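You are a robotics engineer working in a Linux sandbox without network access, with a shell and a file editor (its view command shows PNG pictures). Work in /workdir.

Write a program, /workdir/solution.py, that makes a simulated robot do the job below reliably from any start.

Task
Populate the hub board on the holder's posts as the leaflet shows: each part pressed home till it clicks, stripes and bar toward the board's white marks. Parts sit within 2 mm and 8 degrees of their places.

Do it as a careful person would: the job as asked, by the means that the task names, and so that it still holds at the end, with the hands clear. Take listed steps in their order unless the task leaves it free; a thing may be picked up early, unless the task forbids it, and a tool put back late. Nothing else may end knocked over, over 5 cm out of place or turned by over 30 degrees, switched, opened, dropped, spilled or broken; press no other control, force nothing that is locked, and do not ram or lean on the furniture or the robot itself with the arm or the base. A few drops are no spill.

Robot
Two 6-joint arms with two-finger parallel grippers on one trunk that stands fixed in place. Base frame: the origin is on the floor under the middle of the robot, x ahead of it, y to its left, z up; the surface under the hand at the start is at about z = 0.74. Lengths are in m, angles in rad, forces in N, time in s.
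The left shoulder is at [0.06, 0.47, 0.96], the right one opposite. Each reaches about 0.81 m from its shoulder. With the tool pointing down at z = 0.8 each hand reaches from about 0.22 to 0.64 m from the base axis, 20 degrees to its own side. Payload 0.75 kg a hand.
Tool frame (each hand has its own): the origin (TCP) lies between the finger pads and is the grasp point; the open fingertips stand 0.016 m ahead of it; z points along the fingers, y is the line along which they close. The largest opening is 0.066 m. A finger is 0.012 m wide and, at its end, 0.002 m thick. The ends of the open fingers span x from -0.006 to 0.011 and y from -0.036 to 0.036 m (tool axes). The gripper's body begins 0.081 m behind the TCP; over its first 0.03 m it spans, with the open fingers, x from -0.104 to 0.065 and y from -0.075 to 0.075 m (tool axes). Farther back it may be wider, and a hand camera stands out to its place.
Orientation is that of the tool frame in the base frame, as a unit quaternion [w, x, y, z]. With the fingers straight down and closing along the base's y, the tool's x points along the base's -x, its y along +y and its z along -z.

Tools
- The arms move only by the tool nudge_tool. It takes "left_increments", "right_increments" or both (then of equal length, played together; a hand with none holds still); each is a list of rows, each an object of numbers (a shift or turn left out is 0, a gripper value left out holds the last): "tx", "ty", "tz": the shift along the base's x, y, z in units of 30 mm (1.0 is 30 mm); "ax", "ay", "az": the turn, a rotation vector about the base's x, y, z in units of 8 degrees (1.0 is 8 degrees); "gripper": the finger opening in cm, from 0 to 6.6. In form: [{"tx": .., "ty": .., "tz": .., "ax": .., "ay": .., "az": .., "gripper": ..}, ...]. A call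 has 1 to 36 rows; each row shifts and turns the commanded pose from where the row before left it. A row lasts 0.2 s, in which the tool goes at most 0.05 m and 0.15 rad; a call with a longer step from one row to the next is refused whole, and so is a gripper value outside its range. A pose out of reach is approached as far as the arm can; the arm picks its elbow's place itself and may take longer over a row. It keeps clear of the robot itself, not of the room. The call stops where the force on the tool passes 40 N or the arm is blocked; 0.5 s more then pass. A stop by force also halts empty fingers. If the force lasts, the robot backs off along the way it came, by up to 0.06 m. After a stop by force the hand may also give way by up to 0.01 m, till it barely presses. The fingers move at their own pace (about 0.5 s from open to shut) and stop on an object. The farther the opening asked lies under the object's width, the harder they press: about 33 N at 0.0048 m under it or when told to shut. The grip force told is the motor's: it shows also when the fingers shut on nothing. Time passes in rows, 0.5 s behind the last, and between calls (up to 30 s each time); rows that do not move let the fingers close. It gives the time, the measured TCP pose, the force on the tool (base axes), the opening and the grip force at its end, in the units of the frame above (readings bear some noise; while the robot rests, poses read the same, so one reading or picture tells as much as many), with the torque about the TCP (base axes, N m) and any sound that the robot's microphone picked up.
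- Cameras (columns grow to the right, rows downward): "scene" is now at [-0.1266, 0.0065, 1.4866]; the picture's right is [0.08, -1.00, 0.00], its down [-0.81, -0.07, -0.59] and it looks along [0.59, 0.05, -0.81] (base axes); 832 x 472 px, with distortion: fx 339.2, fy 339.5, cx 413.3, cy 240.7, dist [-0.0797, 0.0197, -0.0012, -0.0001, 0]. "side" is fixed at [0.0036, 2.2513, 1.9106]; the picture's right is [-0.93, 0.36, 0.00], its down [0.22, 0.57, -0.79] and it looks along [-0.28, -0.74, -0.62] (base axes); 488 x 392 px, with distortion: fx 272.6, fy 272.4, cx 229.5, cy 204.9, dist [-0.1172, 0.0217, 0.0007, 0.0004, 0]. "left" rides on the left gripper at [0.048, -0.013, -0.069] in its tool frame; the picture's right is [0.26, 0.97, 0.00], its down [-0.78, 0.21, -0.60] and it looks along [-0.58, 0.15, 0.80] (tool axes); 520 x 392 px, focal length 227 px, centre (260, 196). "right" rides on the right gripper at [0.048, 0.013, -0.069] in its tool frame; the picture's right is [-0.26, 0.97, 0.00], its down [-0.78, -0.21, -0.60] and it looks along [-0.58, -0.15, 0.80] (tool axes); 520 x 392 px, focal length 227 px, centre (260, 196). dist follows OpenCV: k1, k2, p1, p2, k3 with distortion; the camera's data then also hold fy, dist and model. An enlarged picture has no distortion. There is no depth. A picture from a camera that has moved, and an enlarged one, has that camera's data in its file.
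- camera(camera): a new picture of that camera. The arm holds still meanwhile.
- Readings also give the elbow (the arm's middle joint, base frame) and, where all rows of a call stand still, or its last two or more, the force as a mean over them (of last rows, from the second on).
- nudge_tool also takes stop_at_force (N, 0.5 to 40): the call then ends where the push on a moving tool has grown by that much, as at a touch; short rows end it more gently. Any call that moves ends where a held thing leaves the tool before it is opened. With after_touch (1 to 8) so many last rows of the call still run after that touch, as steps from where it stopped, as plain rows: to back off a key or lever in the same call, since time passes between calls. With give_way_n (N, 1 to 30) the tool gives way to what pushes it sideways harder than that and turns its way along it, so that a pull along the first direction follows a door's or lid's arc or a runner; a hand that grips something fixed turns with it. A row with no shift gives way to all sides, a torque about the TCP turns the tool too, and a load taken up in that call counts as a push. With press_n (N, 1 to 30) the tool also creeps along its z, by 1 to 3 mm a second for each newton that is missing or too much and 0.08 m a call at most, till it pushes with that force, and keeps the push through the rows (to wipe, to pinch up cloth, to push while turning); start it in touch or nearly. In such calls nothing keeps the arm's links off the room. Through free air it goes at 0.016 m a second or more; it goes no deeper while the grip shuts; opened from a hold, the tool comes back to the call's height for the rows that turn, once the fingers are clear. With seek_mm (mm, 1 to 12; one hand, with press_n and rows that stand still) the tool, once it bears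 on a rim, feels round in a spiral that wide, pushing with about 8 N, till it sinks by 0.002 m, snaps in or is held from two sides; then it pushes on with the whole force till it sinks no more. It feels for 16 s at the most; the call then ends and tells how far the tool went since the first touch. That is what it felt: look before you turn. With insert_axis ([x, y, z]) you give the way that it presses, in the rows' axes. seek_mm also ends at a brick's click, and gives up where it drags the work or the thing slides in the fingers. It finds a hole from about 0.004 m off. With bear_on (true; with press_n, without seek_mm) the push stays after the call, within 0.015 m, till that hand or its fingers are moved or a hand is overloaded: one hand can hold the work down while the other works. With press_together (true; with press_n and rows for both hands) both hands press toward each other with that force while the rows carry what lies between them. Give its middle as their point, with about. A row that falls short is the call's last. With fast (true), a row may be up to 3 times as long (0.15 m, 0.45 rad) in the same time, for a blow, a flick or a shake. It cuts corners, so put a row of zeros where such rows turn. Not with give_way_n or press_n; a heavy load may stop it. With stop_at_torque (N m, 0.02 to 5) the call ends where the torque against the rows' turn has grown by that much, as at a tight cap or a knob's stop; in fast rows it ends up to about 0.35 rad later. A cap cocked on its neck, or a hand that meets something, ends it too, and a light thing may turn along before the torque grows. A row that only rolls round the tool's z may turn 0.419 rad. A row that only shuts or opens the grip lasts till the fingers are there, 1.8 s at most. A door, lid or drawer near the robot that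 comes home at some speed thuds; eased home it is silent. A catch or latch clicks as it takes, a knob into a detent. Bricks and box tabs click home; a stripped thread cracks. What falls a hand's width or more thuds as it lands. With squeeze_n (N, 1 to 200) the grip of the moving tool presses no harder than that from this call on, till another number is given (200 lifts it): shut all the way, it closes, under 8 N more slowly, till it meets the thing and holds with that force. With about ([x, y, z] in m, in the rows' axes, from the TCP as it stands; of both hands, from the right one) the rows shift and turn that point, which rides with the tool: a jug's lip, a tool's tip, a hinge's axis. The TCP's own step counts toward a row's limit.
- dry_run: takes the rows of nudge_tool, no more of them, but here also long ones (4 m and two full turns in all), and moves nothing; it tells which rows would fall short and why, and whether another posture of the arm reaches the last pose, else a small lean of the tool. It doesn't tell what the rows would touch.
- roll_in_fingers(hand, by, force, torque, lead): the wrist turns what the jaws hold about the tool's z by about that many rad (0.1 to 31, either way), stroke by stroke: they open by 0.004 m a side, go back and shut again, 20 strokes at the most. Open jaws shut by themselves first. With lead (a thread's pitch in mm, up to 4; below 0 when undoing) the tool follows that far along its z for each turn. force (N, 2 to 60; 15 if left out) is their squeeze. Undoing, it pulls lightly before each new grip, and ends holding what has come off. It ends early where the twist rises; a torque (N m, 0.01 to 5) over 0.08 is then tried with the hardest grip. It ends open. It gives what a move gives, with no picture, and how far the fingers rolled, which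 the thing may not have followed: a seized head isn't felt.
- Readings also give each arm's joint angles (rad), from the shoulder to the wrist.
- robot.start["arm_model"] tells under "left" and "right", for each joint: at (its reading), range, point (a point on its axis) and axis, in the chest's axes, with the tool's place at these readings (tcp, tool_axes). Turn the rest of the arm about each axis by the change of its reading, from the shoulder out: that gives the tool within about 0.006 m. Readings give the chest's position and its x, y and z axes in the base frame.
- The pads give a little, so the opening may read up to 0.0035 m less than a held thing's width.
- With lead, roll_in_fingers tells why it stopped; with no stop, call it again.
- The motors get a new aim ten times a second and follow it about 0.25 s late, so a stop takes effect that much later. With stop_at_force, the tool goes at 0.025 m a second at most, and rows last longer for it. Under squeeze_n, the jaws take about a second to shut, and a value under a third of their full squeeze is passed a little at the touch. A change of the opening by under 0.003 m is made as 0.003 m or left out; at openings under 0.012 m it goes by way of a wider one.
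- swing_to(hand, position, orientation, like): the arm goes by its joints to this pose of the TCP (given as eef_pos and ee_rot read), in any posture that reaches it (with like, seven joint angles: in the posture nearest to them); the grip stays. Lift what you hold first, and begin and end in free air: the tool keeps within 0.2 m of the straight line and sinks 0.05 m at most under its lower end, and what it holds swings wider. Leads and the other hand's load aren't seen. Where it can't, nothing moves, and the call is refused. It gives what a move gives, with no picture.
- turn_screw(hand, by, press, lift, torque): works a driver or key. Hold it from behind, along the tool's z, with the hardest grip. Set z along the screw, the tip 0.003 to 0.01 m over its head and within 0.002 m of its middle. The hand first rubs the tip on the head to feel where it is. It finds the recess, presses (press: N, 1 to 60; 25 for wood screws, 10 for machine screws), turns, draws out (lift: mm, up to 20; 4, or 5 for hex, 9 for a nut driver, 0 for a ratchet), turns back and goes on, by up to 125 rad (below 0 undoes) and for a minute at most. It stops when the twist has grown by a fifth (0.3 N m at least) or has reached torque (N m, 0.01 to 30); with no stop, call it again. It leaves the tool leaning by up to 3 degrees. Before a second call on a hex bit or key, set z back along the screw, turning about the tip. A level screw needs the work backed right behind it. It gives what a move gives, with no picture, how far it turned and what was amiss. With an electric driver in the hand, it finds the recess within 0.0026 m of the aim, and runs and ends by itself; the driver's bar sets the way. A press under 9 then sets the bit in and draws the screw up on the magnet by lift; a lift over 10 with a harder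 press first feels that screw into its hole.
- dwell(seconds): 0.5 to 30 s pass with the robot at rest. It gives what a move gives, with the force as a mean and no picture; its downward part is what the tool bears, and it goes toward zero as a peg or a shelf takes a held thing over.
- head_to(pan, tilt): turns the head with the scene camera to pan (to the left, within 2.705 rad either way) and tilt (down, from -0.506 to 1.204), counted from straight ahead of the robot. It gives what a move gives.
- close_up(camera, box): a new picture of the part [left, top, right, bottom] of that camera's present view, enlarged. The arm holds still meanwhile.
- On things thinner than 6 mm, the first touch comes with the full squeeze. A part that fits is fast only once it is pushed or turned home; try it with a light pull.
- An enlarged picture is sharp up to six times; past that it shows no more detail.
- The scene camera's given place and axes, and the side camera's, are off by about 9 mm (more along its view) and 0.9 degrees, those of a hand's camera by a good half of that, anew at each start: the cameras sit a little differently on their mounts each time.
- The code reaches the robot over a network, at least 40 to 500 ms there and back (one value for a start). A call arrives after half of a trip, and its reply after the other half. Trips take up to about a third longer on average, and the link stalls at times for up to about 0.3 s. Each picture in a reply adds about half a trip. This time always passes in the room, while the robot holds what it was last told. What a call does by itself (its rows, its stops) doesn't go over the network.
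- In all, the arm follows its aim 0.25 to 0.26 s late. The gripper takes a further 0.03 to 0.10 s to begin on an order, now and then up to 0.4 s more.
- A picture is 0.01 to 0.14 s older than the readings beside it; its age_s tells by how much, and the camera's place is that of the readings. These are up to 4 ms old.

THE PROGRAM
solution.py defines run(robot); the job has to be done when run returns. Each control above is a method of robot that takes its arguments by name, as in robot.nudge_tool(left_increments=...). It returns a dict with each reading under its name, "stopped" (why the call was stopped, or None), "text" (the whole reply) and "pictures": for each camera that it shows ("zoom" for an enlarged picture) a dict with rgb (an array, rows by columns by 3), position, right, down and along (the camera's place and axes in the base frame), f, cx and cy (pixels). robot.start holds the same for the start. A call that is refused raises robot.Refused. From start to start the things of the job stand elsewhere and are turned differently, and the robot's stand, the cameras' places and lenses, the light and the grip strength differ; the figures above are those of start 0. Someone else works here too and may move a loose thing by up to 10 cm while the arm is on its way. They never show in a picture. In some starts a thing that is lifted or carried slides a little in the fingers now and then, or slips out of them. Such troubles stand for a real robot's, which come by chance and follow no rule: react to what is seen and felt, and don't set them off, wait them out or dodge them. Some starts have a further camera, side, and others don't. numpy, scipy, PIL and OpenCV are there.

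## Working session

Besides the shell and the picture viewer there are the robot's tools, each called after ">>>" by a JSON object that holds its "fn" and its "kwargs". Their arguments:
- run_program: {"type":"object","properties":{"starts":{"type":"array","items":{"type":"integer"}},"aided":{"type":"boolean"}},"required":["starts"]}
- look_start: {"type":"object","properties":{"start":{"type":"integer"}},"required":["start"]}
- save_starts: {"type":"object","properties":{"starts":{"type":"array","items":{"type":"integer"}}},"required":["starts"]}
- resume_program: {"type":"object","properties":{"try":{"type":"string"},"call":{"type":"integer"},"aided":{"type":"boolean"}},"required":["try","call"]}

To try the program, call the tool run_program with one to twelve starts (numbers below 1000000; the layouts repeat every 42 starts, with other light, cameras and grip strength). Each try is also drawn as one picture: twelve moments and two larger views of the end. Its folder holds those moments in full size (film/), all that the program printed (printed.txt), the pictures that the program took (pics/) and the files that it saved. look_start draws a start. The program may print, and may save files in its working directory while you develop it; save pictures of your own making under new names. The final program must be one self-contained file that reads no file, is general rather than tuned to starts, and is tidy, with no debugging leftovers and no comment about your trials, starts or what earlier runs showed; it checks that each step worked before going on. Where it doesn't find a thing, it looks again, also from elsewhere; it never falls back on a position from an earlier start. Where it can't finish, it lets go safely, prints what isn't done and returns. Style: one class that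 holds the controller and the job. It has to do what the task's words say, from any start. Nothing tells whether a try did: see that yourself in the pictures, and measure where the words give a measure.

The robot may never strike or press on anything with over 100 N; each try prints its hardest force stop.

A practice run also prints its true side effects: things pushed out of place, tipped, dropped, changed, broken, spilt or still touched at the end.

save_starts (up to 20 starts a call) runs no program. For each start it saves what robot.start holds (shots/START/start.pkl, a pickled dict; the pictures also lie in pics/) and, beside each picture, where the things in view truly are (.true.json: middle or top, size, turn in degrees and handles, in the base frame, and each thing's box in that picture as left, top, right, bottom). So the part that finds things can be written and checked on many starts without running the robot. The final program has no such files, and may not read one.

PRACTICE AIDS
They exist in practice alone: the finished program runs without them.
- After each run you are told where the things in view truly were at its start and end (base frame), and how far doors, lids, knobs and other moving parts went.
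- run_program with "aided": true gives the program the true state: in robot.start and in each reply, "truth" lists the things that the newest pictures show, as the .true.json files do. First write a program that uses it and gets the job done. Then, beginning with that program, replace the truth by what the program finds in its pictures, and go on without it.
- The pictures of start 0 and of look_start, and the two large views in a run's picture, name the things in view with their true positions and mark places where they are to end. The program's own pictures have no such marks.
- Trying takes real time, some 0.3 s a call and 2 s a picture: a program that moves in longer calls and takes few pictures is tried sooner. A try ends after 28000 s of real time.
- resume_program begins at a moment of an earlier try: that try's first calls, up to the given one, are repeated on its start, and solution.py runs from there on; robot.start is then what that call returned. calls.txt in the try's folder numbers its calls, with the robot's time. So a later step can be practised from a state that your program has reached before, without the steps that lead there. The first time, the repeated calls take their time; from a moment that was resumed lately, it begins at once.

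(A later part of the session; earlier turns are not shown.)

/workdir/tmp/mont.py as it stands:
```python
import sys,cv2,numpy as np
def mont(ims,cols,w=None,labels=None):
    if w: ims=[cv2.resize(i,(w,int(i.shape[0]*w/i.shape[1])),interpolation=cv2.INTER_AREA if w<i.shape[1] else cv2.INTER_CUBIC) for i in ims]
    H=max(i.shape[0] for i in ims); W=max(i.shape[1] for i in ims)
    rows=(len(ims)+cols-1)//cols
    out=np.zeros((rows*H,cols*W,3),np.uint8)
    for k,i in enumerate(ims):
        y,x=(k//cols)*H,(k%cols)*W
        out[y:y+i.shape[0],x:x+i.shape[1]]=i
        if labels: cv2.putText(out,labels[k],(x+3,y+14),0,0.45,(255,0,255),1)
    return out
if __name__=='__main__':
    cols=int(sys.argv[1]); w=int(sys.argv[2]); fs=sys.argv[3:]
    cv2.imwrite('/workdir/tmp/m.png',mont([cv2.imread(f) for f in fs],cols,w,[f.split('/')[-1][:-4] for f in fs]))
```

```bash
cd /workdir; cat src/g_parts.py
```

```text
    def views_of_hold(self, hand, watched=None):
        """Views of a held part from the hand's own camera and from the other's, the latter lined up on the fingers."""
        arm = self.arms[hand]
        point = middle_of(arm.part.kind, self.tool(hand) @ arm.part.hold)
        pictures = [self.picture(hand, point, 46)]
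        if watched:
            watched.screens = self.screens(HANDS)
            offset, found = register(view_of(watched, point, 25), finger_model(arm.gap), self.tool(hand), 3)
            watched.camera = shift(-offset * (found > 4)) @ watched.camera
            pictures.append(watched)
        return [view_of(picture, point, 25, aim) for picture, aim in zip(pictures, (.1, .5))]

    def fit_hold(self, hand, views, from_below=False):
        """Find how a part sits in a hand; true if the views show that clearly.

        How the coil is turned about its axis shows only from below; other views leave that as it is.
        """
        arm, tool = self.arms[hand], self.tool(hand)
        kind, hold = arm.part.kind, arm.part.hold
        model, blind, rocks = part_model(kind), kind == 'coil' and not from_below, kind == 'chip' or arm.squeeze != FIRM
        rolls = [0.] if blind or not PARTS[kind].round else np.arange(0, np.pi, .2) if from_below else np.arange(-.6, .7, .3)
        pivots, rolls = grid(np.arange(-.72, .73, .08), rolls)
        near = about(spin(EY, pivots), TIP - 3 * EZ) @ hold @ spin(EZ, rolls)
        spread = doubt([.06, .2, .06] if rocks else [.015, .2, .015], [1.5, .4, 1.5], tool)
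        spread[:3, :3] += .2 ** 2 * rolls.any() * np.outer(*[(tool @ hold)[:3, 2]] * 2)
        fits = []
        for guesses, reach in ((near, 4), (hold_guesses(kind, arm.gap), 9)):
            holds = inverse(tool) @ search(model, tool @ guesses, views, reach, keep=8)
            aside = apply(holds, PARTS[kind].size[2] / 2 * EZ)[:, 1]
            holds = np.concatenate([[hold], shift(-np.outer(aside - np.clip(aside, -.7, .7), EY)) @ holds])
            holds = np.concatenate([holds, *lookalikes(kind, holds[:2, None])])
            fits += refine(model, tool @ (holds if rocks else squared(kind, holds)), views, doubt=spread)
            fit = max(fits, key=lambda fit: fit.score - norm(middle_of(kind, fit.pose) - middle_of(kind, tool @ hold))
                      - 4 * norm(twist(inverse(tool @ hold) @ fit.pose) * [1, 1, 1 - .7 * from_below]))
            if fit.share > .42:
                arm.part.hold = inverse(tool) @ fit.pose @ spin(EZ, -blind * twist(inverse(tool @ hold) @ fit.pose)[2])
                return True
        return False

    def check_hold(self, hand):
        """Measure a hand's hold, with the other hand's help if need be; true if that succeeds."""
        part = self.arms[hand].part
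        made_out = self.fit_hold(hand, self.views_of_hold(hand))
        for _ in range(2):
            if not made_out:
                made_out = self.fit_hold(hand, self.views_of_hold(hand, self.watch(hand)))
                self.setbacks += not made_out
        return self.check_pins(hand) if made_out and part.kind == 'coil' else made_out

    def check_pins(self, hand):
        """Measure a hold with the part's pins turned toward the other hand's camera; true if that succeeds."""
        other, part = OTHER[hand], self.arms[hand].part
        around, slant = grid(np.arange(12) * np.pi / 6, (.55, .7))
        views = self.mount(other) @ spin(EX, .4) @ shift(150 * EZ) @ spin(EZ, around) @ spin(EX, slant)
        meeting = self.plan_meeting(hand, hold_set(views, 0., 0.), 0)
        if meeting is None:
            return False
        self.make_room(hand, meeting.q, 50)
        self.travel(hand, meeting.q)
        T = self.tool(hand) @ part.hold
        self.travel(other, self.solve(other, T @ inverse(meeting.offer.hold)), 66)
        return self.fit_hold(hand, self.views_of_hold(hand, self.picture(other, middle_of(part.kind, T), 46)), True)

    def make_room(self, hand, q, distance):
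        """Park the other arm if it is within some distance of where this one is to go."""
        if self.apart(hand, q) < distance:
            self.park(OTHER[hand])

    def watch(self, hand, marks=()):
        """A picture, by the other hand, of the part that this one holds and of some further places."""
        arm = self.arms[hand]
        kind, T = arm.part.kind, self.tool(hand) @ arm.part.hold
        pins = np.array([(x, y, -3.) for x, y in PARTS[kind].pins])[[0, 1, -2, -1]]
        marks = np.vstack([apply(T, np.vstack([pins, np.outer((.2, .5, .8), PARTS[kind].size[2] * EZ)])), *marks])
        return self.look(middle_of(kind, T), 46, [self.lens(hand)], (135, 170, 210), (.3, .5, .75), marks)

    # ------------------------------------------------------------ planning

    def open_seats(self):
        """The seats still to fill, in the leaflet's order and within a step from the robot's middle outward."""
        side = self.plates['mat'][1, 3]
        return [seat for step in STEPS for seat in sorted(step, key=lambda seat: abs(side - seat[1])) if seat not in self.filled]

    def seat_poses(self, seat):
        return [self.plates['board'] @ seat_pose(seat) @ spin(EZ, i * np.pi) for i in range(PARTS[seat[0]].turns)]

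    def rate_at_seat(self, hand, holds, seat, clearance=1.6):
        """The holds by which a hand can press a part home, with the way round that it then sits."""
        holds = with_cost(holds, pressing_cost(holds) + 7 * wobbly(seat[0], holds.width), index=np.arange(len(holds.cost)))
        return joined([self.rate(hand, with_cost(holds, 0., way_round=np.full(len(holds.cost), i)), T, clearance)
                       for i, T in enumerate(self.seat_poses(seat))])

    def takers(self, seat):
        """For each hand, a varied choice of the holds by which it can press a part home."""
        rated = {hand: self.rate_at_seat(hand, upright_holds(seat[0]), seat) for hand in HANDS}
        return {hand: subset(holds, self.cheapest(holds.cost, 700, 4.)) for hand, holds in rated.items()}

    def plan_pick(self, part, seat, takers, relay):
        """The cheapest way to bring a loose part to a seat: its cost, and the hand and the hold to begin with.

        Relay is the cost of laying the part down once more on the way.
        """
        self.map_room(part)
        plans = [Record(cost=np.inf)]
        for hand in HANDS:
            picks = self.rate(hand, picking_holds(part.kind, part.pose), part.pose)
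            cost, direct = picks.cost + relay, self.rate_at_seat(hand, picks, seat)
            np.minimum.at(cost, direct.index, direct.cost)
            covered = apply(inverse(picks.hold), TIP - 4 * EZ)[:, 2] - 3 * picks.hold[:, 2, 2]
            sample = np.concatenate([self.cheapest(picks.cost + k * covered, 8, 2.5) for k in (1.2, .5, .2, 0)])
            for i in sample if len(takers[OTHER[hand]].cost) else ():
                if picks.cost[i] + HANDOVER_COST < cost.min():
                    onward = takers[OTHER[hand]].cost + crossing_cost(picks.hold[i], picks.width[i], takers[OTHER[hand]])
                    cost[i] = min(cost[i], picks.cost[i] + HANDOVER_COST + np.sort(onward)[:3].mean())
            plans += [Record(cost=cost[i], hand=hand, part=part, pick=subset(picks, i), rough=False) for i in self.cheapest(cost)]
        if min(plan.cost for plan in plans) > relay + 6:
            plans.append(self.plan_lift(part, relay))
        self.map_room()
        return min(plans, key=lambda plan: plan.cost)

    def plan_lift(self, part, relay=0.):
        """The cheapest way to lift a loose part only to lay it down elsewhere."""
        self.map_room(part)
        plans = [Record(cost=np.inf)]
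        for rough, hand in product((False, True), HANDS):
            if not rough or min(plan.cost for plan in plans) > relay + 8:
                picks = self.rough_picks(hand, part) if rough else self.rate(hand, picking_holds(part.kind, part.pose), part.pose)
                plans += [Record(cost=picks.cost[i] + relay, hand=hand, part=part, pick=subset(picks, i), rough=rough)
                          for i in self.cheapest(picks.cost)]
        self.map_room()
        return min(plans, key=lambda plan: plan.cost)

    def rough_picks(self, hand, part):
        """Grips from any side on a part that is hard to get at, found by varying the best ones again and again."""
        points, centre = hull_points(part.kind), apply(part.pose, PARTS[part.kind].size[2] / 2 * EZ)
        tools = shift(centre) @ level_tools(np.arange(24) * np.pi / 12, np.arange(-1, 1.1, .2)) @ shift(-TIP)
        for spread in (1.4, 1.2, 1., 1., .7, .5, .3):
            steps = self.random.normal(0, spread, (1600, 6))
            tools = self.random.choice(tools, len(steps)) @ about(shift(2.5 * steps[:, :3]) @ turn(.1 * steps[:, 3:]), TIP)
            across = apply(inverse(tools) @ part.pose, points)[..., 1]
            tools, width = tools @ shift(np.outer((across.max(1) + across.min(1)) / 2, EY)), np.ceil(np.ptp(across, axis=1))
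            holds, room = inverse(tools) @ part.pose, np.tile(headroom(self.reliefs[3], tools, FINE_BODY_SKIN) / 2, (2, 1))
            for w in np.unique(width):
                room[0, width == w] = headroom(self.reliefs[0], tools[width == w], finger_skin(w - 1, 7.))
            skew = 1 - np.abs(holds[:, 1, :3]).max(1)
            cost = (5 + strain(hand, self.solve(hand, tools)) + 15 * skew + 12 * tools[:, 2, 1] ** 2
                    + 30 / (bite(part.kind, holds)[0] + .1) + 3 * np.maximum(2 - room, 0).sum(0))
            best = np.argsort(cost)[:50]
            picks = Record(tool=tools[best], hold=holds[best], width=width[best], cost=cost[best], travel=np.full(50, 6.))
            tools = picks.tool
        return with_cost(picks, np.where(room[:, best].min(0) > -2.5, 0, np.inf))

    def plan_meeting(self, giver, offers, standoff=STANDOFF):
        """Where the hands best meet, and by which of the holds on offer the other one comes to the part; or None."""
        taker, part = OTHER[giver], self.arms[giver].part
        x, y, z = grid(self.plates['mat'][0, 3] - np.array([110, 70]), (-45, 0, 45), (795, 820, 850, 880))
        T = pose(Rotation.random(9000, self.random).as_matrix(), np.c_[x, y, z][self.random.integers(len(x), size=9000)])

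        def postures(hand, tools):
            (near, near_cost), (far, far_cost) = (self.in_free_air(hand, tools @ shift(-back * EZ)) for back in (0, standoff))
            cost = (near_cost + far_cost) / 2 + .15 * np.abs(near - self.arms[hand].q).max(1)
            return near, far, np.where(np.abs(near - far).max(1) < .6, cost, np.inf)
        q, _, cost = postures(giver, T @ inverse(part.hold))
        live, plans = cost < 3, []
        T, q, cost = T[live], q[live], cost[live] + (T[live, 2, 3] - 795) / 50
        for offer in (subset(offers, i) for i in self.cheapest(offers.cost, 14, 1.)):
            near, far, total = postures(taker, T @ inverse(offer.hold))
            total += offer.cost + cost
            total[(self.apart(taker, near, q, 3) < 3) | (self.apart(taker, far, q) < 14)] = np.inf
            plans += [Record(cost=total[i], offer=offer, q=q[i]) for i in self.cheapest(total)]
        return min(plans, key=lambda plan: plan.cost, default=None)

    def free_places(self):
        """A few level, open places in front of the holder, the best first."""
        mat = self.plates['mat']
        u, v = grid(np.arange(-200, 201, 8), np.arange(-135, 1, 8))
        places = apply(mat, np.c_[u, v, 0 * u])
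        places[:, 2] = height_at(self.ground, places)
        radii = np.array([9, 13, 18, 24, 30])
        around = places[:, None, None] + radii[:, None, None] * direction(np.arange(18) * np.pi / 9)
        rise = height_at(self.reliefs[3], around) - places[:, 2, None, None]
        room = np.cumprod((rise < .5).all(2), 1).sum(1) * (height_at(self.ground, around[:, :2]) > places[:, 2, None, None] - .5).all((1, 2))
        taken = (within(footprint(self.plates['holder'], HOLDER_SIZE)[:, :2], places[:, :2], 14)
                 | (height_at(self.reliefs[12], places) > np.minimum(places[:, 2], FOAM_TOP) + 1))
        cost = np.where((room > 1) & ~taken, -room, np.inf)
        return [places[i] for y in (-70, 0, 70) for i in self.cheapest(cost + norm(places[:, :2] - (370, y)) / 50)]

    # ------------------------------------------------------------ handling the parts

    def pick_up(self, plan):
        """Take a loose part, after a last look at it from the hand that comes for it.

        One that stands in holes is drawn out with a light grip, so that it does not jam. A wobbly hold is looked at
        before the lift, and taken deeper if it is shallow.
        """
        hand, part, pick, arm = plan.hand, plan.part, plan.pick, self.arms[plan.hand]
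        up = unit(EZ - pick.tool[:3, 1] * pick.tool[2, 1])
        self.travel(hand, self.solve(hand, shift(35 * up) @ pick.tool), pick.width + 18)
        point = middle_of(part.kind, part.pose)
        fit = track(part_model(part.kind), part.pose, [view_of(self.picture(hand, point, 50), point, 25, .05)], 5,
                    doubt([.03, .03, .06], [2.5, 2.5, .15]))
        self.loose = [other for other in self.loose if other is not part]
        self.losses.append((part.kind, point))
        self.map_room()
        if fit.share < .45:
            raise RuntimeError(f'a {part.kind} is not where it was')
        T = shift(middle_of(part.kind, fit.pose) - point) @ about(spin(EZ, twist(fit.pose @ inverse(part.pose))[2]), point) @ pick.tool
        T[2, 3] = pick.tool[2, 3]
        pins = apply(part.pose, hull_points(part.kind)[:2])
        in_holes = (pins[:, 2] < height_at(self.reliefs[0], pins) - 1.5).all()
        shaky = wobbly(part.kind, pick.width)
        squeeze = GENTLE if plan.rough or shaky else FIRM
        for deeper in (.4, 1.1, 1.8) if shaky else (0.,):
            self.close_on(hand, shift(-deeper * EZ) @ T, pick.width, pick.travel, -12 * up, plan.rough,
                          GENTLE if in_holes else squeeze)
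            hold = inverse(self.tool(hand)) @ fit.pose
            hold[1, 3] -= apply(hold, PARTS[part.kind].size[2] / 2 * EZ)[1] * (not plan.rough)
            arm.part = Record(kind=part.kind, hold=hold, known=False if plan.rough else None, pins_seen=False)
            if not (shaky and self.fit_hold(hand, self.views_of_hold(hand))) or bite(part.kind, arm.part.hold[None])[0] > 4:
                break
            self.let_go(hand, pick.travel)
        else:
            raise RuntimeError(f'the fingers get no hold of a {part.kind}')
        self.losses.pop()
        self.withdraw(hand, 38 * EZ)
        if in_holes:
            arm.squeeze = squeeze
            self.grip(hand, 0)

    def plan_rest(self, hand, attitudes):
        """A few ways for a hand to let its part go at each of the open places, in any of these attitudes."""
        part, plans, drops = self.arms[hand].part, [], np.repeat((.5, 2.5, 6.), len(attitudes))
        lowest = apply(attitudes, hull_points(part.kind))[..., 2].min(1)
< truncated lines 235-283 >
...old, self.arms[giver].gap + 1, takers)
        cost += 3 * norm(twist(inverse(goal) @ T @ inverse(takers.hold))) + strain(taker, self.solve(taker, T @ inverse(takers.hold)))
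        if not part.known or cost.min(initial=np.inf) == np.inf:
            self.withdraw(taker, -40 * goal[:3, 2])
            raise RuntimeError(f'a {part.kind} cannot be handed over as it is held')
        offer, T = subset(takers, cost.argmin()), seen_from @ inverse(picture.camera) @ T
        goal = T @ inverse(offer.hold)
        self.close_on(taker, goal, offer.width, 7, 11 * goal[:3, 2])
        self.arms[taker].part = Record(kind=part.kind, hold=inverse(self.tool(taker)) @ T, known=None, pins_seen=part.pins_seen)
        self.arms[taker].part.hold[1, 3] = offer.hold[1, 3]
        self.let_go(giver, 6)
        self.draw_apart(giver)

    # ------------------------------------------------------------ seating a part

    def measure_at_seat(self, hand, seat, pulled_from=None):
        """Measure the board and the held part in the same two views; true if the part is made out.

        If the board has come up with a part that was pulled at, the part is put back and let go.
        """
        arm, model, (width, depth, height) = self.arms[hand], board_model(self.filled), PARTS[seat[0]].size
        holes = apply(self.seat_poses(seat)[0], np.array([(x, y, 1.) for x, y in PARTS[seat[0]].pins[:2]]))
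        arm.squeeze = FIRM
        self.grip(hand, 0)
        if arm.gap < 1.5:
            raise RuntimeError(f'a {seat[0]} has slipped out')
        views = self.views_of_hold(hand, self.watch(hand, holes))
        body = placed(self.tool(hand) @ arm.part.hold, [box_solid(np.array([-width, width, -depth, depth, 0, 2 * height]) / 2)])
        beside = [Record(**{**vars(view), 'screens': view.screens + placed(inverse(view.camera), body)}) for view in views]
        fit = track(model, self.plates['board'], beside, 4, doubt([.002, .002, .02], [3, 3, 1.5]))
        if fit.share < .42 or abs(fit.pose[2, 3] - BOARD_ON_POSTS) > 3.5:
            if pulled_from is not None:
                self.follow(hand, [self.straight(hand, self.tool(hand), pulled_from)], 6., learning=0)
                self.abandon(hand, 4)
            self.withdraw(hand, 30 * EZ)
            self.park(hand)
            self.sight_holder()
            self.plates['board'] = self.board_home()
            self.map_room()
            raise RuntimeError('the board is not where it was')
        self.plates['board'], self.plates['holder'] = fit.pose, fit.pose @ shift((HOLDER_TOP - BOARD_ON_POSTS) * EZ)
        self.map_room()
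        for view, print_view in zip(views, beside):
            view.camera, view.doubt = shift(-register(print_view, model, fit.pose, 1.)[0]) @ view.camera, .08
        return self.fit_hold(hand, views)

    def feel_in(self, hand, home, wander):
        """Tap the pins on the board, correcting each tap by the last, until they drop into their holes."""
        arm = self.arms[hand]
        length = pin_length(arm.part.kind)
        for gain in (.6, .5, .45, .4, .4, .35, .35, .35):
            aside = np.r_[self.random.normal(0, wander, 2), 0]
            self.come_in(hand, shift(aside + (length - TAP_DEPTH) * EZ) @ home @ inverse(arm.part.hold), -(TAP_DEPTH + 4) * EZ, 0)
            error = apply(self.tool(hand) @ arm.part.hold, -length * EZ) - home[:3, 3]
            if error[2] < -1.6:
                return
            arm.bias = arm.bias - np.r_[(error - aside)[:2] * gain, error[2] > .6]

    def press(self, hand, point, way, step=3):
        """Press straight down with a point of the tool, in steps of some N, till there is a snap or it has sunk by way."""
        arm, snaps = self.arms[hand], self.snaps
        q, start = arm.q, apply(self.tool(hand), point)
        give = -jacobian(hand, q + arm.calibration[:6], point)[2] / STIFFNESS
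        with suppress(RuntimeError):
            for force in range(8, 43 + 3 * step, step):
                self.send(hand, [q + force * give], rest=1)
                moved = apply(self.tool(hand), point) - start
                if self.snaps > snaps or norm(arm.force) > 27 + 3 * step or moved[2] < -way or norm(moved[:2]) > 2.5:
                    break
        self.send(hand, [arm.q], rest=1)

    def press_on_top(self, hand, seat, travel):
        """Let go of a part that stands in its holes, and press it home with the shut fingertips."""
        T, snaps = self.tool(hand), self.snaps
        edge = TIP + np.clip(-T[2, 0] / .1, -1, 1) * (TIP_HIGH - TIP_LOW) / 2 * EX
        top = apply(self.seat_poses(seat)[0], (hull_points(seat[0])[:, 2].max() + 1.5) * EZ)
        T = shift(top - apply(T, edge)) @ T
        self.abandon(hand, travel)
        self.withdraw(hand, (T[2, 3] + 10 - self.tool(hand)[2, 3]) * EZ)
        self.grip(hand, 0)
        for step in (3, 5, 9):
            self.settle(hand, shift(4 * EZ) @ T, -8 * EZ, .8, 8)
            self.come_in(hand, shift(-2 * EZ) @ T, -8 * EZ, 0)
            self.press(hand, edge, 3.5, step)
            self.withdraw(hand, 8 * EZ)
            if self.snaps > snaps:
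                return
        raise RuntimeError(f'a {seat[0]} does not snap')

    def work_in(self, hand, seat, option):
        """Bring the held part over its seat, feel it into its holes and press it till it is home.

        A part that stands in its holes but resists is gripped anew, so that it can straighten, and at last pressed on its top.
        """
        arm, kind, snaps, presses, pulled_from = self.arms[hand], seat[0], self.snaps, 0, None
        length = pin_length(kind)
        self.travel(hand, self.solve(hand, shift(28 * EZ) @ option.tool))
        self.come_in(hand, shift((length + 5) * EZ) @ option.tool, -7 * EZ)
        for attempt in range(12):
            made_out, pulled_from = self.measure_at_seat(hand, seat, pulled_from), None
            home = self.seat_poses(seat)[option.way_round]
            offset = inverse(home) @ self.tool(hand) @ arm.part.hold
            tips = apply(offset, -length * EZ)
            leeway = 2.2 if tips[2] < -2 and kind != 'chip' else 1.
            entered = tips[2] < -1.2 and norm(tips[:2]) < leeway and abs(twist(offset)[2]) < .09
            if self.snaps > snaps:
                return
            if entered and presses == 2 and offset[2, 3] < .5:      # flush without a snap: it is held the wrong way up
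                break
            if entered and presses == 2 and tips[2] < -2.2:
                return self.press_on_top(hand, seat, option.travel)
            if entered and presses < 2:
                if presses and tips[2] < -2:
                    self.grip(hand, arm.gap + 4)
                    self.grip(hand, 0)
                self.press(hand, arm.part.hold[:3, 3], offset[2, 3] + 1)
                presses += 1
            elif tips[2] < -1:
                presses, pulled_from = 0, self.tool(hand)
                outward = home[:3, 1] * np.clip(tips[1], -2, 2) * (kind == 'chip')
                self.withdraw(hand, (4 - tips[2]) * EZ + outward)
            elif not made_out:
                raise RuntimeError(f'the held {kind} is not made out')
            elif option.way_round in self.rate_at_seat(hand, one_hold(kind, arm.part.hold), seat, -.3).way_round:
                presses, hover = 0, shift((length + 2.2) * EZ) @ home @ inverse(arm.part.hold)
                self.make_room(hand, self.solve(hand, hover), 8)
                self.settle(hand, hover, -8 * EZ, 1.1)
                self.feel_in(hand, home, .05 * attempt + .01)
            else:
                raise RuntimeError(f'the hold of a {kind} does not suit its seat')
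            if self.snaps > snaps:
                return
        arm.part.known = False
        raise RuntimeError(f'a {kind} does not go into its holes')

    def insert(self, hand, seat, option):
        """Seat the held part and let it go."""
        snaps = self.snaps
        try:
            self.work_in(hand, seat, option)
        except RuntimeError:
            if self.snaps == snaps:
                raise
        self.filled += (seat,)
        self.map_room()
        self.let_go(hand, option.travel)
        self.withdraw(hand, 32 * EZ)

    def advance(self, seat):
        """Take the next step toward filling a seat; true once it is filled."""
        if seat in self.filled:
            return True
        kind, hand, relay = seat[0], self.carrier(), RELAY_COST + 3 * min(self.setbacks, 3)
        if hand is None:
            parts, takers = self.search_for(kind), self.takers(seat)
            plans = [self.plan_pick(part, seat, takers, relay) for part in parts]
            plan = min(plans, key=lambda plan: plan.cost, default=Record(cost=np.inf))
            if plan.cost == np.inf:
                raise RuntimeError(f'no {kind} is within reach')
            return self.pick_up(plan)
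        part = self.arms[hand].part
        if part.known is None:
            part.known = self.check_hold(hand)
        if part.known and part.kind == kind:
            options = self.rate_at_seat(hand, one_hold(kind, part.hold), seat, .2)
            takers = self.rate_at_seat(OTHER[hand], upright_holds(kind), seat)
            offers = with_cost(takers, crossing_cost(part.hold, self.arms[hand].gap + 1, takers))
            if options.cost.min(initial=np.inf) < min(offers.cost.min(initial=np.inf) + HANDOVER_COST, relay) + 3:
                if kind in KEYED and not part.pins_seen:
                    part.known = part.pins_seen = self.check_pins(hand)
                    return False
                return self.insert(hand, seat, subset(options, options.cost.argmin()))
            meeting = self.plan_meeting(hand, offers)
            if meeting:
                meeting.takers = takers
                return self.hand_over(hand, meeting)
        self.setbacks += .5
        return self.put_down(hand)

    # ------------------------------------------------------------ the whole job

    def bring_near(self):
        """Take the next step toward moving the parts that the growing board would cut off; true when none is left."""
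        if self.carrier():
            return self.put_down(self.carrier())
        self.survey()
        board, filled, plans = self.plates['board'], self.filled, []
        for part in self.loose if self.setbacks < 5 else ():
            if apply(inverse(self.plates['holder']), part.pose[:3, 3])[1] > -75:
                last = max(i for i, step in enumerate(STEPS) if any(seat[0] == part.kind for seat in step))
                self.plates['board'], self.filled = self.board_home(), tuple(sum(STEPS[:last + 1], []))
                later = self.plan_lift(part).cost
                self.plates['board'], self.filled = board, filled
                plan = self.plan_lift(part)
                plans += [plan] if later > max(9, plan.cost + 2) else []
        return self.pick_up(min(plans, key=lambda plan: plan.cost)) if plans else True

    def inspect(self):
        """Look the board over from several sides; a part that never shows on its seat does not count as fitted."""
        board, unseen, pictures = self.plates['board'], set(self.filled), []
        while len(pictures) < (6 if unseen else 2):
            picture = self.look(board[:3, 3], 140, pictures[-3:], (170, 200), (.9, 1.2))
            offset, _ = register(view_of(picture, board[:3, 3], 70), board_model(self.filled), board, 4)
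            picture.camera = shift(-offset) @ picture.camera
            pictures.append(picture)
            for seat in list(unseen):
                T = board @ seat_pose(seat)
                view = view_of(picture, middle_of(seat[0], T), 22, .05)
                if refine(part_model(seat[0]), T[None], [view], doubt=doubt(.03, .4))[0].share > .4:
                    unseen.remove(seat)
        self.filled = tuple(seat for seat in self.filled if seat not in unseen)
        if unseen:
            raise RuntimeError('not all parts show on their seats')

    def stand_clear(self):
        """Take the next step toward having both hands empty and parked; true once they are."""
        hand = self.carrier()
        if hand:
            return self.lower_board(hand) if self.arms[hand].part.kind == 'board' else self.put_down(hand)
        self.park_both()
        return True

    def recover(self):
        """After a setback, find out what the hands still hold, and bring them clear of each other and of the table."""
        for hand, arm in self.arms.items():
            if arm.part is not None:
                self.grip(hand, 0)
                if arm.gap > 1.5:
                    arm.part.known = arm.part.known and None
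                    continue
                if arm.part.kind == 'board':
                    self.plates['board'] = self.tool(hand) @ arm.part.hold
                    self.plates['board'][2, 3] = BOARD_ON_RISERS
                else:
                    self.losses.append((arm.part.kind, apply(self.tool(hand), TIP)))
            if arm.pinching or arm.part is not None:
                self.let_go(hand, 5)
        if norm(apply(self.tool('left'), TIP) - apply(self.tool('right'), TIP)) < STANDOFF - 15:
            self.draw_apart(OTHER[self.carrier() or 'left'])
        for hand, arm in self.arms.items():
            if self.lowest(hand, arm.q) < SAFE_HEIGHT - 25:
                self.make_room(hand, self.solve(hand, shift(30 * EZ) @ self.tool(hand)), 5)
                self.withdraw(hand, 30 * EZ)

    def persist(self, tries, step, *arguments):
        """Repeat a step until it tells that its aim is met, recovering from what goes wrong."""
        self.setbacks, trouble = 0, None
        for _ in range(tries):
            try:
                if trouble:
                    self.recover()
                trouble = None
                if step(*arguments):
                    return
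            except (RuntimeError, ValueError, self.robot.Refused) as error:
                self.setbacks, trouble = self.setbacks + 1, error
        raise RuntimeError(trouble or 'a step took too many tries')

    def assemble(self):
        """Do the whole job, or as much of it as can be done."""
        try:
            self.persist(4, self.calibrate)
            self.persist(4, self.survey, set(PARTS), .17)
            self.persist(24, self.bring_near)
            self.persist(16, self.mount_board)
            self.persist(4, self.survey, set(PARTS))
            self.persist(24, self.bring_near)
            for seat in self.open_seats():
                self.persist(36, self.advance, seat)
            self.inspect()
        except (RuntimeError, TimeoutError) as trouble:
            print(f"Not done, as {trouble}: {', '.join(seat[0] for seat in SEATS if seat not in self.filled)}.")
        self.deadline = np.inf
        try:
            self.persist(8, self.stand_clear)
        except RuntimeError as trouble:
            print(f'The hands are not clear, as {trouble}.')


def run(robot):
    HubAssembler(robot).assemble()
```

```bash
cd /workdir; cat dev/wrap.py; cat dev/driver.py; cat dev/dbg.py
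```

```text
"""dev wrapper: logs calls/pictures, checkpoints"""
import sys,os,traceback; sys.path.insert(0,'/workdir/dev')
from dbg import *
import main
class Counted:
    def __init__(s,robot,n=0): s._r=robot; s.n=n; s.start=robot.start; s.Refused=robot.Refused; s.last=robot.start
    def __getattr__(s,k):
        f=getattr(s._r,k)
        def g(**kw):
            r=f(**kw); s.n+=1; s.last=r; return r
        return g
def fmt(T): return '%s h%.0f'%(np.round(T[:3,3],1),np.degrees(heading(T)))
class Dev(HubAssembler):
    def __init__(s,robot,ck=None):
        s.moves=[]; s.t0=time.time(); s.L=open('log.txt','w',buffering=1); s.depth=0; s.fits=[]; s.keep=True
        if ck:
            n,st=pickle.load(open(ck,'rb')); s.robot=Counted(robot,n); s.__dict__.update({'last_survey':None,**st}); s.map_room(); s.head=HubAssembler.picture(s,'scene')
        else: super().__init__(Counted(robot))
        for name in('refine',):
            f=getattr(main,name); f=getattr(f,'orig',f)
            def g(model,T,views,*a,f=f,**k):
                r=f(model,T,views,*a,**k); s.fits.append((model,r[0],views)); s.fits=s.fits[-20:]; return r
            g.orig=f; setattr(main,name,g)
    def log(s,*a): print('%d t%.0f'%(s.robot.n,s.reply['t']),*a,file=s.L)
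    def picture(s,camera,point=None,span=None):
        if time.time()-s.t0>7300: raise KeyboardInterrupt('real time')
        p=super().picture(camera,point,span); p.hand=camera; p.n=s.robot.n; p.point=point; p.truth=s.robot.last.get('truth')
        if camera in HANDS: p.tool=s.tool(camera); p.gap=s.arms[camera].gap; p.tools={h:(s.tool(h),s.arms[h].gap,copy.deepcopy(s.arms[h].part)) for h in HANDS}
        if s.keep: pickle.dump(p,open('p%04d.pkl'%p.n,'wb'))
        return p
    def send(s,hand,aims=(),gap=None,rest=0):
        a=s.arms[hand]; q0=a.q.copy(); aim0=a.aim.copy()
        try: super().send(hand,aims,gap,rest)
        finally:
            s.moves.append(dict(n=s.robot.n,t=s.reply['t'],h=hand,q0=q0,aim0=aim0,aims=np.array(aims),q=a.q.copy(),F=a.force,gap=a.gap,tool=s.tool(hand),bias=a.bias))
            for l in s.reply['text'].split('\n'):
                if not l.startswith(('t:','left_','right_','chest','head','left joints allow','right joints allow','stops so far')): s.log('TEXT',l[:300])
    def settle(s,hand,T,way,tol,*a):
        n=len(s.moves)
        try: return super().settle(hand,T,way,tol,*a)
        finally: s.log('  settle',hand[0],tol,' '.join('%.1f,%.1f,%.1f'%tuple(apply(m['tool'],TIP)-apply(T,TIP)) for m in s.moves[n:]))
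    def shot(s,tag,fit=None):
        model,f,views=fit or s.fits[-1]
        cv2.imwrite('f%04d_%s.jpg'%(s.robot.n,tag),np.hstack([np.vstack([v.image[...,::-1],overlay(v,[(model,f.pose)])]) for v in views]))
    def examine(s,point,kinds):
        s.fits=[]; r,b=super().examine(point,kinds)
        best=sorted(s.fits,key=lambda f:-f[1].score/len(f[2]))
        name={id(part_model(k)):k for k in PARTS}
        s.log('examine',point.round(),r and '%s %s %s beside %.2f'%(r.kind,middle_of(r.kind,r.pose).round(1),r.pose[2,:3].round(2),b.strength),' '.join('%s:%.0f/%.2f'%(name[id(m)],f.score/len(v),f.share) for m,f,v in best[:3]))
        if best: s.shot('ex',best[0])
        s.fits=[]
        return r,b
    def sight_board(s,b): r=super().sight_board(b); s.log('board',r is not None and (fmt(r),r[2,:2].round(3))); return r
    def sight_holder(s): r=super().sight_holder(); s.log('holder',fmt(r),s.fits[-1][1].share); s.shot('holder'); return r
    def fit_fingers(s,h): super().fit_fingers(h); F=s.arms[h].fingers; s.log('fingers',h,apply(F,TIP)-TIP,twist(F),[round(f[1].share,2) for f in s.fits[-2:]]); s.shot('fing')
    def fit_hold(s,hand,views,*a):
        p=s.arms[hand].part; h0=p.hold.copy(); n=len(s.fits); r=super().fit_hold(hand,views,*a); f=s.fits[-1][1]
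        s.log('  hold'+'B'*len(a),hand[0],p.kind,r,'views',len(views),'share %.2f len %.0f'%(f.share,f.length),'d',middle_of(p.kind,p.hold)-middle_of(p.kind,h0),'rot',twist(p.hold@inverse(h0)),'mid',middle_of(p.kind,p.hold),'gap %.1f'%s.arms[hand].gap,'bite',np.ravel(bite(p.kind,p.hold[None])))
        cv2.imwrite('f%04d_hold.jpg'%s.robot.n,np.hstack([np.vstack([v.image[...,::-1],overlay(v,[(part_model(p.kind),s.tool(hand)@p.hold if r else f.pose),(finger_model(s.arms[hand].gap),s.tool(hand))]+[(board_model(s.filled),s.plates['board'])]*(v.doubt==.08))]) for v in views])); return r
    def pick_up(s,plan):
        k=plan.pick; s.log('PICK',plan.hand,plan.part.kind,middle_of(plan.part.kind,plan.part.pose).round(),'cost %.1f own %.1f'%(plan.cost,k.cost),'rough'*plan.rough,'tilt %.0f'%np.degrees(np.arccos(-k.tool[2,2])),'hz %.2f'%k.hold[2,2],'w',k.width,k.travel,'bite',np.ravel(bite(plan.part.kind,k.hold[None])))
        super().pick_up(plan)
    def close_on(s,hand,T,width,*a):
        if s.fits: s.log('  last fit %.2f'%s.fits[-1][1].share); s.shot('close')
        try: super().close_on(hand,T,width,*a)
        finally: s.log('  closed gap %.1f for %.1f'%(s.arms[hand].gap,width),'err',apply(inverse(T)@s.tool(hand),TIP)-TIP,twist(inverse(T)@s.tool(hand)))
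    def put_down(s,hand): s.log('PUT',hand); super().put_down(hand)
    def hand_over(s,g,m): s.log('HANDOVER from',g,'cost %.1f offer %.1f'%(m.cost,m.offer.cost),'at',s.tool(g,m.q)[:3,3].round(),'w',m.offer.width); super().hand_over(g,m)
    def insert(s,hand,seat,o):
        s.log('INSERT',hand,seat,'cost %.1f tilt %.0f q3 %.2f'%(o.cost,np.degrees(np.arccos(-o.tool[2,2])),s.solve(hand,o.tool)[2]),'travel',o.travel); super().insert(hand,seat,o); s.log('  inserted',seat in s.filled,len(s.filled))
    def measure_at_seat(s,hand,seat,*a):
        b=s.plates['board']; s.fits=[]
        try: return super().measure_at_seat(hand,seat,*a)
        finally:
            D=inverse(b)@s.plates['board']; O=min((inverse(T)@s.tool(hand)@s.arms[hand].part.hold for T in s.seat_poses(seat)),key=lambda D:norm(twist(D)))
            s.log('  board d',D[:3,3],twist(D)*1e3,'share',s.fits and round(s.fits[0][1].share,2),'| tips',apply(O,-pin_length(seat[0])*EZ),'rot',twist(O))
    def feel_in(s,hand,home,w):
        n=len(s.moves); p=s.arms[hand].part
        try: super().feel_in(hand,home,w)
        finally: s.log('  feel',' '.join('%.1f,%.1f,%.1f/%.0f/%.0fN'%(*(apply(m['tool']@p.hold,-pin_length(p.kind)*EZ)-home[:3,3]),1e3*twist(inverse(home)@m['tool']@p.hold)[2],m['F'][2]) for m in s.moves[n:]))
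    def press(s,hand,point,way,*k):
        n=len(s.moves); a=apply(s.tool(hand),point)
        try: super().press(hand,point,way,*k)
        finally: s.log('  press way %.1f'%way,' '.join('%.1f,%.1f,%.1f/%.0fN'%(*(apply(m['tool'],point)-a),m['F'][2]) for m in s.moves[n:]))
    def persist(s,tries,step,*a):
        def f(*a):
            try: return step(*a)
            except (RuntimeError,ValueError,s.robot.Refused) as e:
                s.log('TROUBLE',e)
                if type(e) is not RuntimeError: s.log(traceback.format_exc())
                raise
            finally:
                if s.robot.n!=getattr(s,'lastck',-1): s.lastck=s.robot.n; s.checkpoint(step.__name__)
        super().persist(tries,f,*a)
    def survey(s,*a):
        n=len(s.loose); s.log('SURVEY',a and a[1:]); super().survey(*a); s.log('  surveyed',n,'->',len(s.loose),dict(s.missing())); return True
    def comb(s,points,wanted):
        if s.missing().keys()&wanted: s.log('COMB',len(points),np.round(points[0]),wanted)
        super().comb(points,wanted)
    def press_on_top(s,*a): s.log('TOP PRESS'); super().press_on_top(*a)
    def advance(s,seat):
        if getattr(s,'lastseat',None)!=seat: s.lastseat=seat; s.log('STAGE',seat,dict(s.missing()))
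        return super().advance(seat)
    def inspect(s):
        s.log('STAGE inspect'); n=len(s.filled)
        try: super().inspect()
        finally: s.log('  inspected',n,len(s.filled))
    def calibrate(s): s.log('STAGE calibrate'); return super().calibrate()
    def explore(s,limit=7000,seats=None):
        import shutil; shutil.copy('/workdir/dev/main.py','main_used.txt'); s.deadline=limit
        try:
            if seats is None: s.assemble()
            else:
                for seat in s.open_seats()[:seats]: s.persist(36,s.advance,seat)
        except Exception: s.log(traceback.format_exc()); s.checkpoint('err'); print('CRASH')
        s.log('END',len(s.filled)); print('filled',len(s.filled))
    def state(s): return {k:v for k,v in s.__dict__.items() if k not in('robot','L','moves','t0','fits','depth','keep','reliefs','ground','head','last_survey')}
    def checkpoint(s,name):
        pickle.dump((s.robot.n,s.state()),open('ck_%04d_%s.pkl'%(s.robot.n,name),'wb')); pickle.dump(s.moves,open('moves.pkl','wb'))
        s.log('CK real %.0f'%(time.time()-s.t0))
import copy
import sys; sys.path.insert(0,'/workdir/dev')
from wrap import *
def run(robot): Dev(robot).explore()
import sys; sys.path.insert(0,'/workdir/dev'); sys.path.insert(0,'/workdir/tmp')
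import pickle,time,cv2,numpy as np
from main import *
from mont import mont
np.set_printoptions(precision=2,suppress=True,linewidth=170)
OLD=dict(scap='small_cap',lcap='large_cap',xtal='crystal')
def oldpic(p,screens=()):
    return Record(rgb=p['rgb'],K=np.array([[p['f'],0,p['cx']-.5],[0,p['f'],p['cy']-.5],[0,0,1]]),camera=pose(np.c_[p['right'],p['down'],p['along']],p['position']),screens=screens)
def overlay(view,items,scale=1,edges=False):
    im=cv2.resize(view.image,None,fx=scale,fy=scale,interpolation=cv2.INTER_CUBIC)[...,::-1].copy()
    def px(uv): return ((uv+view.half)/view.pitch*scale-.5)
    if edges:
        for p in px(view.points[:-1]): im[int(np.clip(p[1]+.5,0,len(im)-1)),int(np.clip(p[0]+.5,0,len(im)-1))]=(0,255,255)
    for j,(m,T) in enumerate(items):
        uv,n,w,_=(a[0] for a in draw(m,T[None],view))
        for p,nn,ww in zip(px(uv),n,w):
            if ww>0 and np.abs(p).max()<1e4:
                t=np.array([nn[1],-nn[0]])*1.6*scale
                cv2.line(im,tuple(np.round((p-t)*16).astype(int)),tuple(np.round((p+t)*16).astype(int)),[(0,255,0),(255,0,255),(255,255,0)][j%3],1,cv2.LINE_AA,4)
    return im
def show(ims,cols,w=None,labels=None,name='m'): cv2.imwrite('/workdir/tmp/%s.png'%name,mont(ims,cols,w,labels))
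import glob
def load(run,name):
    f=sorted(glob.glob(f'/workdir/runs/{run}/ck_*{name}*.pkl'))[-1]; j=HubAssembler.__new__(HubAssembler); j.n,st=pickle.load(open(f,'rb')); j.__dict__.update({'losses':[],**st}); j.map_room(); return j
def pic(run,n): return pickle.load(open(f'/workdir/runs/{run}/p{n:04d}.pkl','rb'))
def pics(run,a,b): return [pickle.load(open(g,'rb')) for g in sorted(glob.glob(f'/workdir/runs/{run}/p[0-9]*.pkl')) if a<=int(g[-8:-4])<=b]
def moves(run): return pickle.load(open(f'/workdir/runs/{run}/moves.pkl','rb'))
```

```bash
cd /workdir; cat src/d_plan.py; grep -n "STAGE" runs/046_start151/log.txt
```

```text
# ---------------------------------------------------------------- room for the hands
# A relief is a map of the height of whatever stands on the table, one cell to the mm.

RELIEF_CORNER, RELIEF_SIZE = np.array([100, -560]), (800, 1120)
FINGER_ROOM = ((3., 0, 5.), (4., 1, 2.), (6., 2, .5), (9., 3, 0.))      # travel of the fingers, margin, cost
TIP_CLEARANCE = .85


def footprint(T, size):
    return apply(T, np.array([(-1, -1, 0), (1, -1, 0), (1, 1, 0), (-1, 1, 0)]) * np.r_[size[:2], 0] / 2)


def raise_relief(relief, points, height):
    cells = cv2.convexHull(np.round((points[:, :2] - RELIEF_CORNER)[:, ::-1]).astype(np.int32))
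    x, y, w, h = cv2.boundingRect(np.clip(cells, 0, np.array(RELIEF_SIZE[::-1], np.int32) - 1))
    patch = cv2.fillConvexPoly(np.zeros((h, w), np.float32), cells - np.int32([x, y]), float(height))
    np.maximum(relief[y:y + h, x:x + w], patch, out=relief[y:y + h, x:x + w])


def widened(relief, radius):
    return cv2.dilate(relief, cv2.getStructuringElement(cv2.MORPH_ELLIPSE, (2 * radius + 1,) * 2))


def height_at(relief, points):
    x, y = (np.clip((points[..., i] - RELIEF_CORNER[i] + .5).astype(int), 0, RELIEF_SIZE[i] - 1) for i in (0, 1))
    return relief[x, y]


def headroom(relief, T, points):
    """How far points that ride with each of the poses stay above the relief."""
    points = apply(T.astype(np.float32), points.astype(np.float32))
    return (points[..., 2] - height_at(relief, points)).min(-1)


# ---------------------------------------------------------------- holds
# A hold is a part's pose in the tool's frame. A set of holds has, for each, the width between the fingers and a cost.

def hold_set(holds, width, cost):
    return Record(hold=holds, width=np.broadcast_to(width, len(holds)), cost=np.broadcast_to(cost, len(holds)))


def subset(holds, index):
    return Record(**{name: values[index] for name, values in vars(holds).items()})


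def joined(sets):
    return Record(**{name: np.concatenate([vars(one)[name] for one in sets]) for name in vars(sets[0])})


def with_cost(holds, cost, **fields):
    """Those holds whose cost stays finite with this added."""
    holds = Record(**{**vars(holds), **fields, 'cost': holds.cost + cost})
    return subset(holds, holds.cost < np.inf)


def with_slant(holds):
    """The holds, also slanted to either side by as much as the fingers toe in; that adds some reach."""
    return joined([with_cost(holds, 12 * abs(angle), hold=about(spin(EX, angle), TIP) @ holds.hold)
                   for angle in (0, -FLARE_INNER, FLARE_INNER)])


def width_in(kind, holds):
    """The width of a part between the fingers."""
    return np.round(2 * np.ptp(apply(holds, hull_points(kind))[..., 1], axis=-1)) / 2


def squared(kind, holds):
    """The holds with the part's sides laid flat on the pads, where they nearly are."""
    across = holds[:, 1, :3]
    side = unit(across * [1, 1, 0]) * (np.abs(across[:, 2:]) < .24) if PARTS[kind].round else np.trunc(1.03 * across)
    return about(turn(np.cross((holds[:, :3, :3] @ side[..., None])[..., 0], EY)), middle_of(kind, holds)) @ holds


def bite(kind, holds):
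    """The area of a part that the pads surely cover, and how far its middle lies beside the part's axis."""
    part, steps = PARTS[kind], np.linspace(-.43, .43, 7)
    core = np.array(part.size) * ((0, 0, 1) if part.round else {'chip': (1, 1, .5), 'crystal': (.8, .6, 1)}.get(kind, 1))
    points = np.unique(np.stack(grid(steps, steps, np.linspace(-.95, -.05, 10)), -1) * core, axis=0) + part.size[2] * EZ
    x, _, z = np.moveaxis(apply(holds.astype(np.float32), points.astype(np.float32)), -1, 0)
    back = TIP_END - z
    inside = np.min([back, x - TIP_LOW + FLARE_LOW * back, TIP_HIGH + FLARE_HIGH * back - x], 0)
    weight = np.clip((inside - 1) / 2 if part.round else (inside - .3) / 1.2, 0, 1)
    across = np.cross(holds[:, 1, :3], EZ)
    area = weight.mean(1) * core[2] * np.maximum(np.abs(across) @ core, 4)
    return area, np.abs((weight @ points * across).sum(1)) / (weight.sum(1) + 1e-6)


def bite_cost(kind, holds):
    area = bite(kind, holds)[0]
    return np.where(area > 4, 20 / (area + 1e-6), np.inf)


@lru_cache(None)
def hold_family(kind, quarter):
    """The holds that squeeze a part along its x axis (quarter 0) or along its y axis (quarter 1)."""
    size = PARTS[kind].size
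    low = CHIP_SPACER if kind == 'chip' else 0
    pitch, across, depth = grid(np.radians(np.arange(-180, 180, 10)), np.arange(-7.5, 8, 1.5), np.linspace(-.6, 1.2, 13))
    extent = np.maximum(np.abs(np.sin(pitch)) * size[1 - quarter] + np.abs(np.cos(pitch)) * (size[2] - low), 4.5) / 2
    holds = inverse(frame(-EZ, EY, (size[2] + low) / 2 * EZ) @ spin(EZ, -quarter * np.pi / 2) @ spin(EY, pitch)
                    @ shift(np.outer(across, EX) + np.outer(depth * extent, EZ) - TIP))
    return with_cost(hold_set(holds, size[quarter], 0.), bite_cost(kind, holds), aside=bite(kind, holds)[1])


def one_hold(kind, hold):
    area, aside = bite(kind, hold[None])
    return with_cost(hold_set(hold[None], width_in(kind, hold), 0.), 20 / (area + 2), aside=aside)


def square_holds(kind, angles, keep=lambda holds: slice(None)):
    """The holds that squeeze a part along directions at these angles from its x axis."""
    sets = []
    for angle in angles:
        quarter = 0 if PARTS[kind].round else round(angle / (np.pi / 2)) % 2
        family = hold_family(kind, quarter)
        family = subset(family, keep(family))
        family.hold = family.hold @ spin(EZ, quarter * np.pi / 2 - angle)
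        sets.append(family)
    return joined(sets)


def squeeze_angles(kind, count=24):
    count = count if PARTS[kind].round else 4
    return np.arange(count) * 2 * np.pi / count


def pressing_cost(holds):
    """What it costs that a part is held at a slant, or beside its axis, when it is pressed home."""
    slant = np.arccos(np.clip(-holds.hold[:, 2, 2], -1, 1))
    return np.where(slant < 1.2, (holds.aside / 2.2) ** 2 + 25 * np.maximum(slant - .7, 0) ** 2, np.inf)


def wobbly(kind, width):
    """Whether a part is held by rounded ends, between which a hard grip makes it roll over."""
    return (kind == 'crystal') & (width > 7)


@lru_cache(None)
def upright_holds(kind):
    """The holds from above that suit pressing a part home."""
    holds = square_holds(kind, squeeze_angles(kind), lambda holds: (holds.aside < 2.2) & (holds.hold[:, 2, 2] < -.55) & (
        np.arange(len(holds.cost)) % (3 if PARTS[kind].round else 1) == 0))
    return with_slant(holds) if kind == 'chip' else holds


def picking_holds(kind, T):
    """The square holds by which a part at this pose can be taken from above."""
    angles = squeeze_angles(kind, 12)
    if PARTS[kind].round and abs(T[2, 2]) < .95:
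        angles = np.arctan2(T[2, 1], T[2, 0]) + np.array([-1, 1]) * np.pi / 2
    holds = square_holds(kind, angles)
    tools = T @ inverse(holds.hold)
    holds = with_cost(holds, np.where((tools[:, 2, 2] < -.45) & (np.abs(tools[:, 2, 1]) < .6), 4 * tools[:, 2, 1] ** 2, np.inf))
    return with_slant(holds) if kind == 'chip' else holds


def level_tools(headings, pitches):
    """Orientations of the tool with the fingers side by side, leaning by each pitch toward each heading."""
    angle, pitch = grid(headings, pitches)
    return spin(EZ, angle) @ frame(-EZ, -EX) @ spin(EY, pitch)


def board_holds():
    """The holds across the board's two headers."""
    tools = level_tools((0, np.pi), np.radians(np.arange(-65, 66, 5)))
    places = np.r_[CHIP_SEAT, 2.6] + np.outer(np.abs(tools[:, 2, 0]) * (TIP_HIGH - TIP_LOW) / 2, EZ)
    return with_slant(hold_set(inverse(shift(places) @ tools @ shift(-TIP)), 2 * HEADER_OFFSET + HEADER_SIZE[1], 0.))


def crossing_cost(hold, width, others):
    """What it costs one hand to take a part by each of the other holds while the second has this hold of it."""
    T = hold @ inverse(others.hold)
    balls = BALLS[2:, :3], BALLS[2:, 3]
    room = np.where(T[:, 2, 2] < .2, gap_between(balls, (apply(T, balls[0]), balls[1])) - 5, -1)
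    for other_width in np.unique(others.width):
        live = np.flatnonzero((others.width == other_width) & (room > 0))
        for D, a, b in ((T[live], width, other_width), (inverse(T[live]), other_width, width)):
            skin = apply(D.astype(np.float32), finger_skin(b - 1, 7.).astype(np.float32))
            room[live] = np.minimum(room[live], distance_to(finger_solids(a - 1, 7.), skin).min(-1))
    return np.where(room > .9, 3 * np.maximum(1 - room / 3.5, 0) ** 2, np.inf)


def hold_guesses(kind, gap):
    """Holds, centred between the fingertips, that agree with the opening that the fingers came to."""
    pitch, angle = grid(np.radians(np.arange(0, 360, 6)), squeeze_angles(kind, 18))
    holds = shift(TIP) @ inverse(spin(EZ, angle) @ frame(-EZ, EY, PARTS[kind].size[2] / 2 * EZ) @ spin(EY, pitch))
    misfit = np.abs(width_in(kind, holds) - 1 - gap)
    return holds[misfit < misfit.min() + 1.5]
1:0 t0 STAGE calibrate
54:186 t481 STAGE ('chip', 0, 40) {}
```

```bash
cd /workdir; sed -n 228,286p src/g_parts.py
```

```text
            arm.squeeze = squeeze
            self.grip(hand, 0)

    def plan_rest(self, hand, attitudes):
        """A few ways for a hand to let its part go at each of the open places, in any of these attitudes."""
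        part, plans, drops = self.arms[hand].part, [], np.repeat((.5, 2.5, 6.), len(attitudes))
        lowest = apply(attitudes, hull_points(part.kind))[..., 2].min(1)
        for place in self.free_places():
            T = np.tile(shift(place - middle_of(part.kind, attitudes) * [1, 1, 0] - np.outer(lowest, EZ)) @ attitudes, (3, 1, 1))
            holds = with_cost(subset(one_hold(part.kind, part.hold), np.zeros(len(T), int)), drops, pose=T)
            holds = self.rate(hand, holds, shift(np.outer(drops, EZ)) @ T)
            plans += [subset(holds, i) for i in self.cheapest(holds.cost, 6, 4.)]
        return plans

    def put_down(self, hand):
        """Lay the held part at an open place, turned so that it is easy to bring to its seat from there."""
        part = self.arms[hand].part
        if part.known is None:
            self.fit_hold(hand, self.views_of_hold(hand))
        seat = max((seat for seat in self.open_seats() + SEATS if seat[0] == part.kind), key=lambda seat: seat not in self.filled)
        attitudes, takers = resting_attitudes(part.kind), self.takers(seat)
        stable = np.abs(attitudes[:, 2, 2]) > .5 if part.kind == 'chip' else attitudes[:, 2, 2] < .5
        plans = self.plan_rest(hand, attitudes[stable])
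        plans = plans or self.plan_rest(hand, pose(Rotation.random(2000, self.random).as_matrix()))
        if not plans:
            raise RuntimeError(f'there is no room to put a {part.kind} down')
        plan = min(plans, key=lambda plan: plan.cost + self.plan_pick(Record(kind=part.kind, pose=plan.pose), seat, takers,
                                                                      2 * RELAY_COST).cost)
        self.travel(hand, self.solve(hand, shift(30 * EZ) @ plan.tool))
        self.settle(hand, shift(7 * EZ) @ plan.tool, -8 * EZ, 1.5)
        self.come_in(hand, plan.tool, -8 * EZ)
        self.abandon(hand, plan.travel)
        self.withdraw(hand, 35 * EZ)
        found, _ = self.examine(middle_of(part.kind, plan.pose), [part.kind])
        if found:
            found.just_laid = True
            self.losses.pop()
            self.loose.append(found)
            self.map_room()

    def hand_over(self, giver, meeting):
        """Let the other hand take the held part by a hold that suits its seat."""
        taker, part, offer = OTHER[giver], self.arms[giver].part, meeting.offer
        self.make_room(giver, meeting.q, 50)
        self.travel(giver, meeting.q)
        self.grip(giver, 0)
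        goal = self.tool(giver) @ part.hold @ inverse(offer.hold)
        self.travel(taker, self.solve(taker, goal @ shift(-STANDOFF * EZ)), offer.width + 16)
        self.follow(taker, [self.straight(taker, self.tool(taker), goal @ shift(-28 * EZ))], 12.)
        self.grip(taker, offer.width + 16)
        picture = self.picture(taker, middle_of(part.kind, self.tool(giver) @ part.hold), 46)
        seen_from = picture.camera
        part.known = self.fit_hold(giver, self.views_of_hold(giver, picture))
        T = self.tool(giver) @ part.hold
        takers = subset(meeting.takers, norm(twist(inverse(goal) @ T @ inverse(meeting.takers.hold))) < .45)
        cost = takers.cost + crossing_cost(part.hold, self.arms[giver].gap + 1, takers)
        cost += 3 * norm(twist(inverse(goal) @ T @ inverse(takers.hold))) + strain(taker, self.solve(taker, T @ inverse(takers.hold)))
        if not part.known or cost.min(initial=np.inf) == np.inf:
            self.withdraw(taker, -40 * goal[:3, 2])
```

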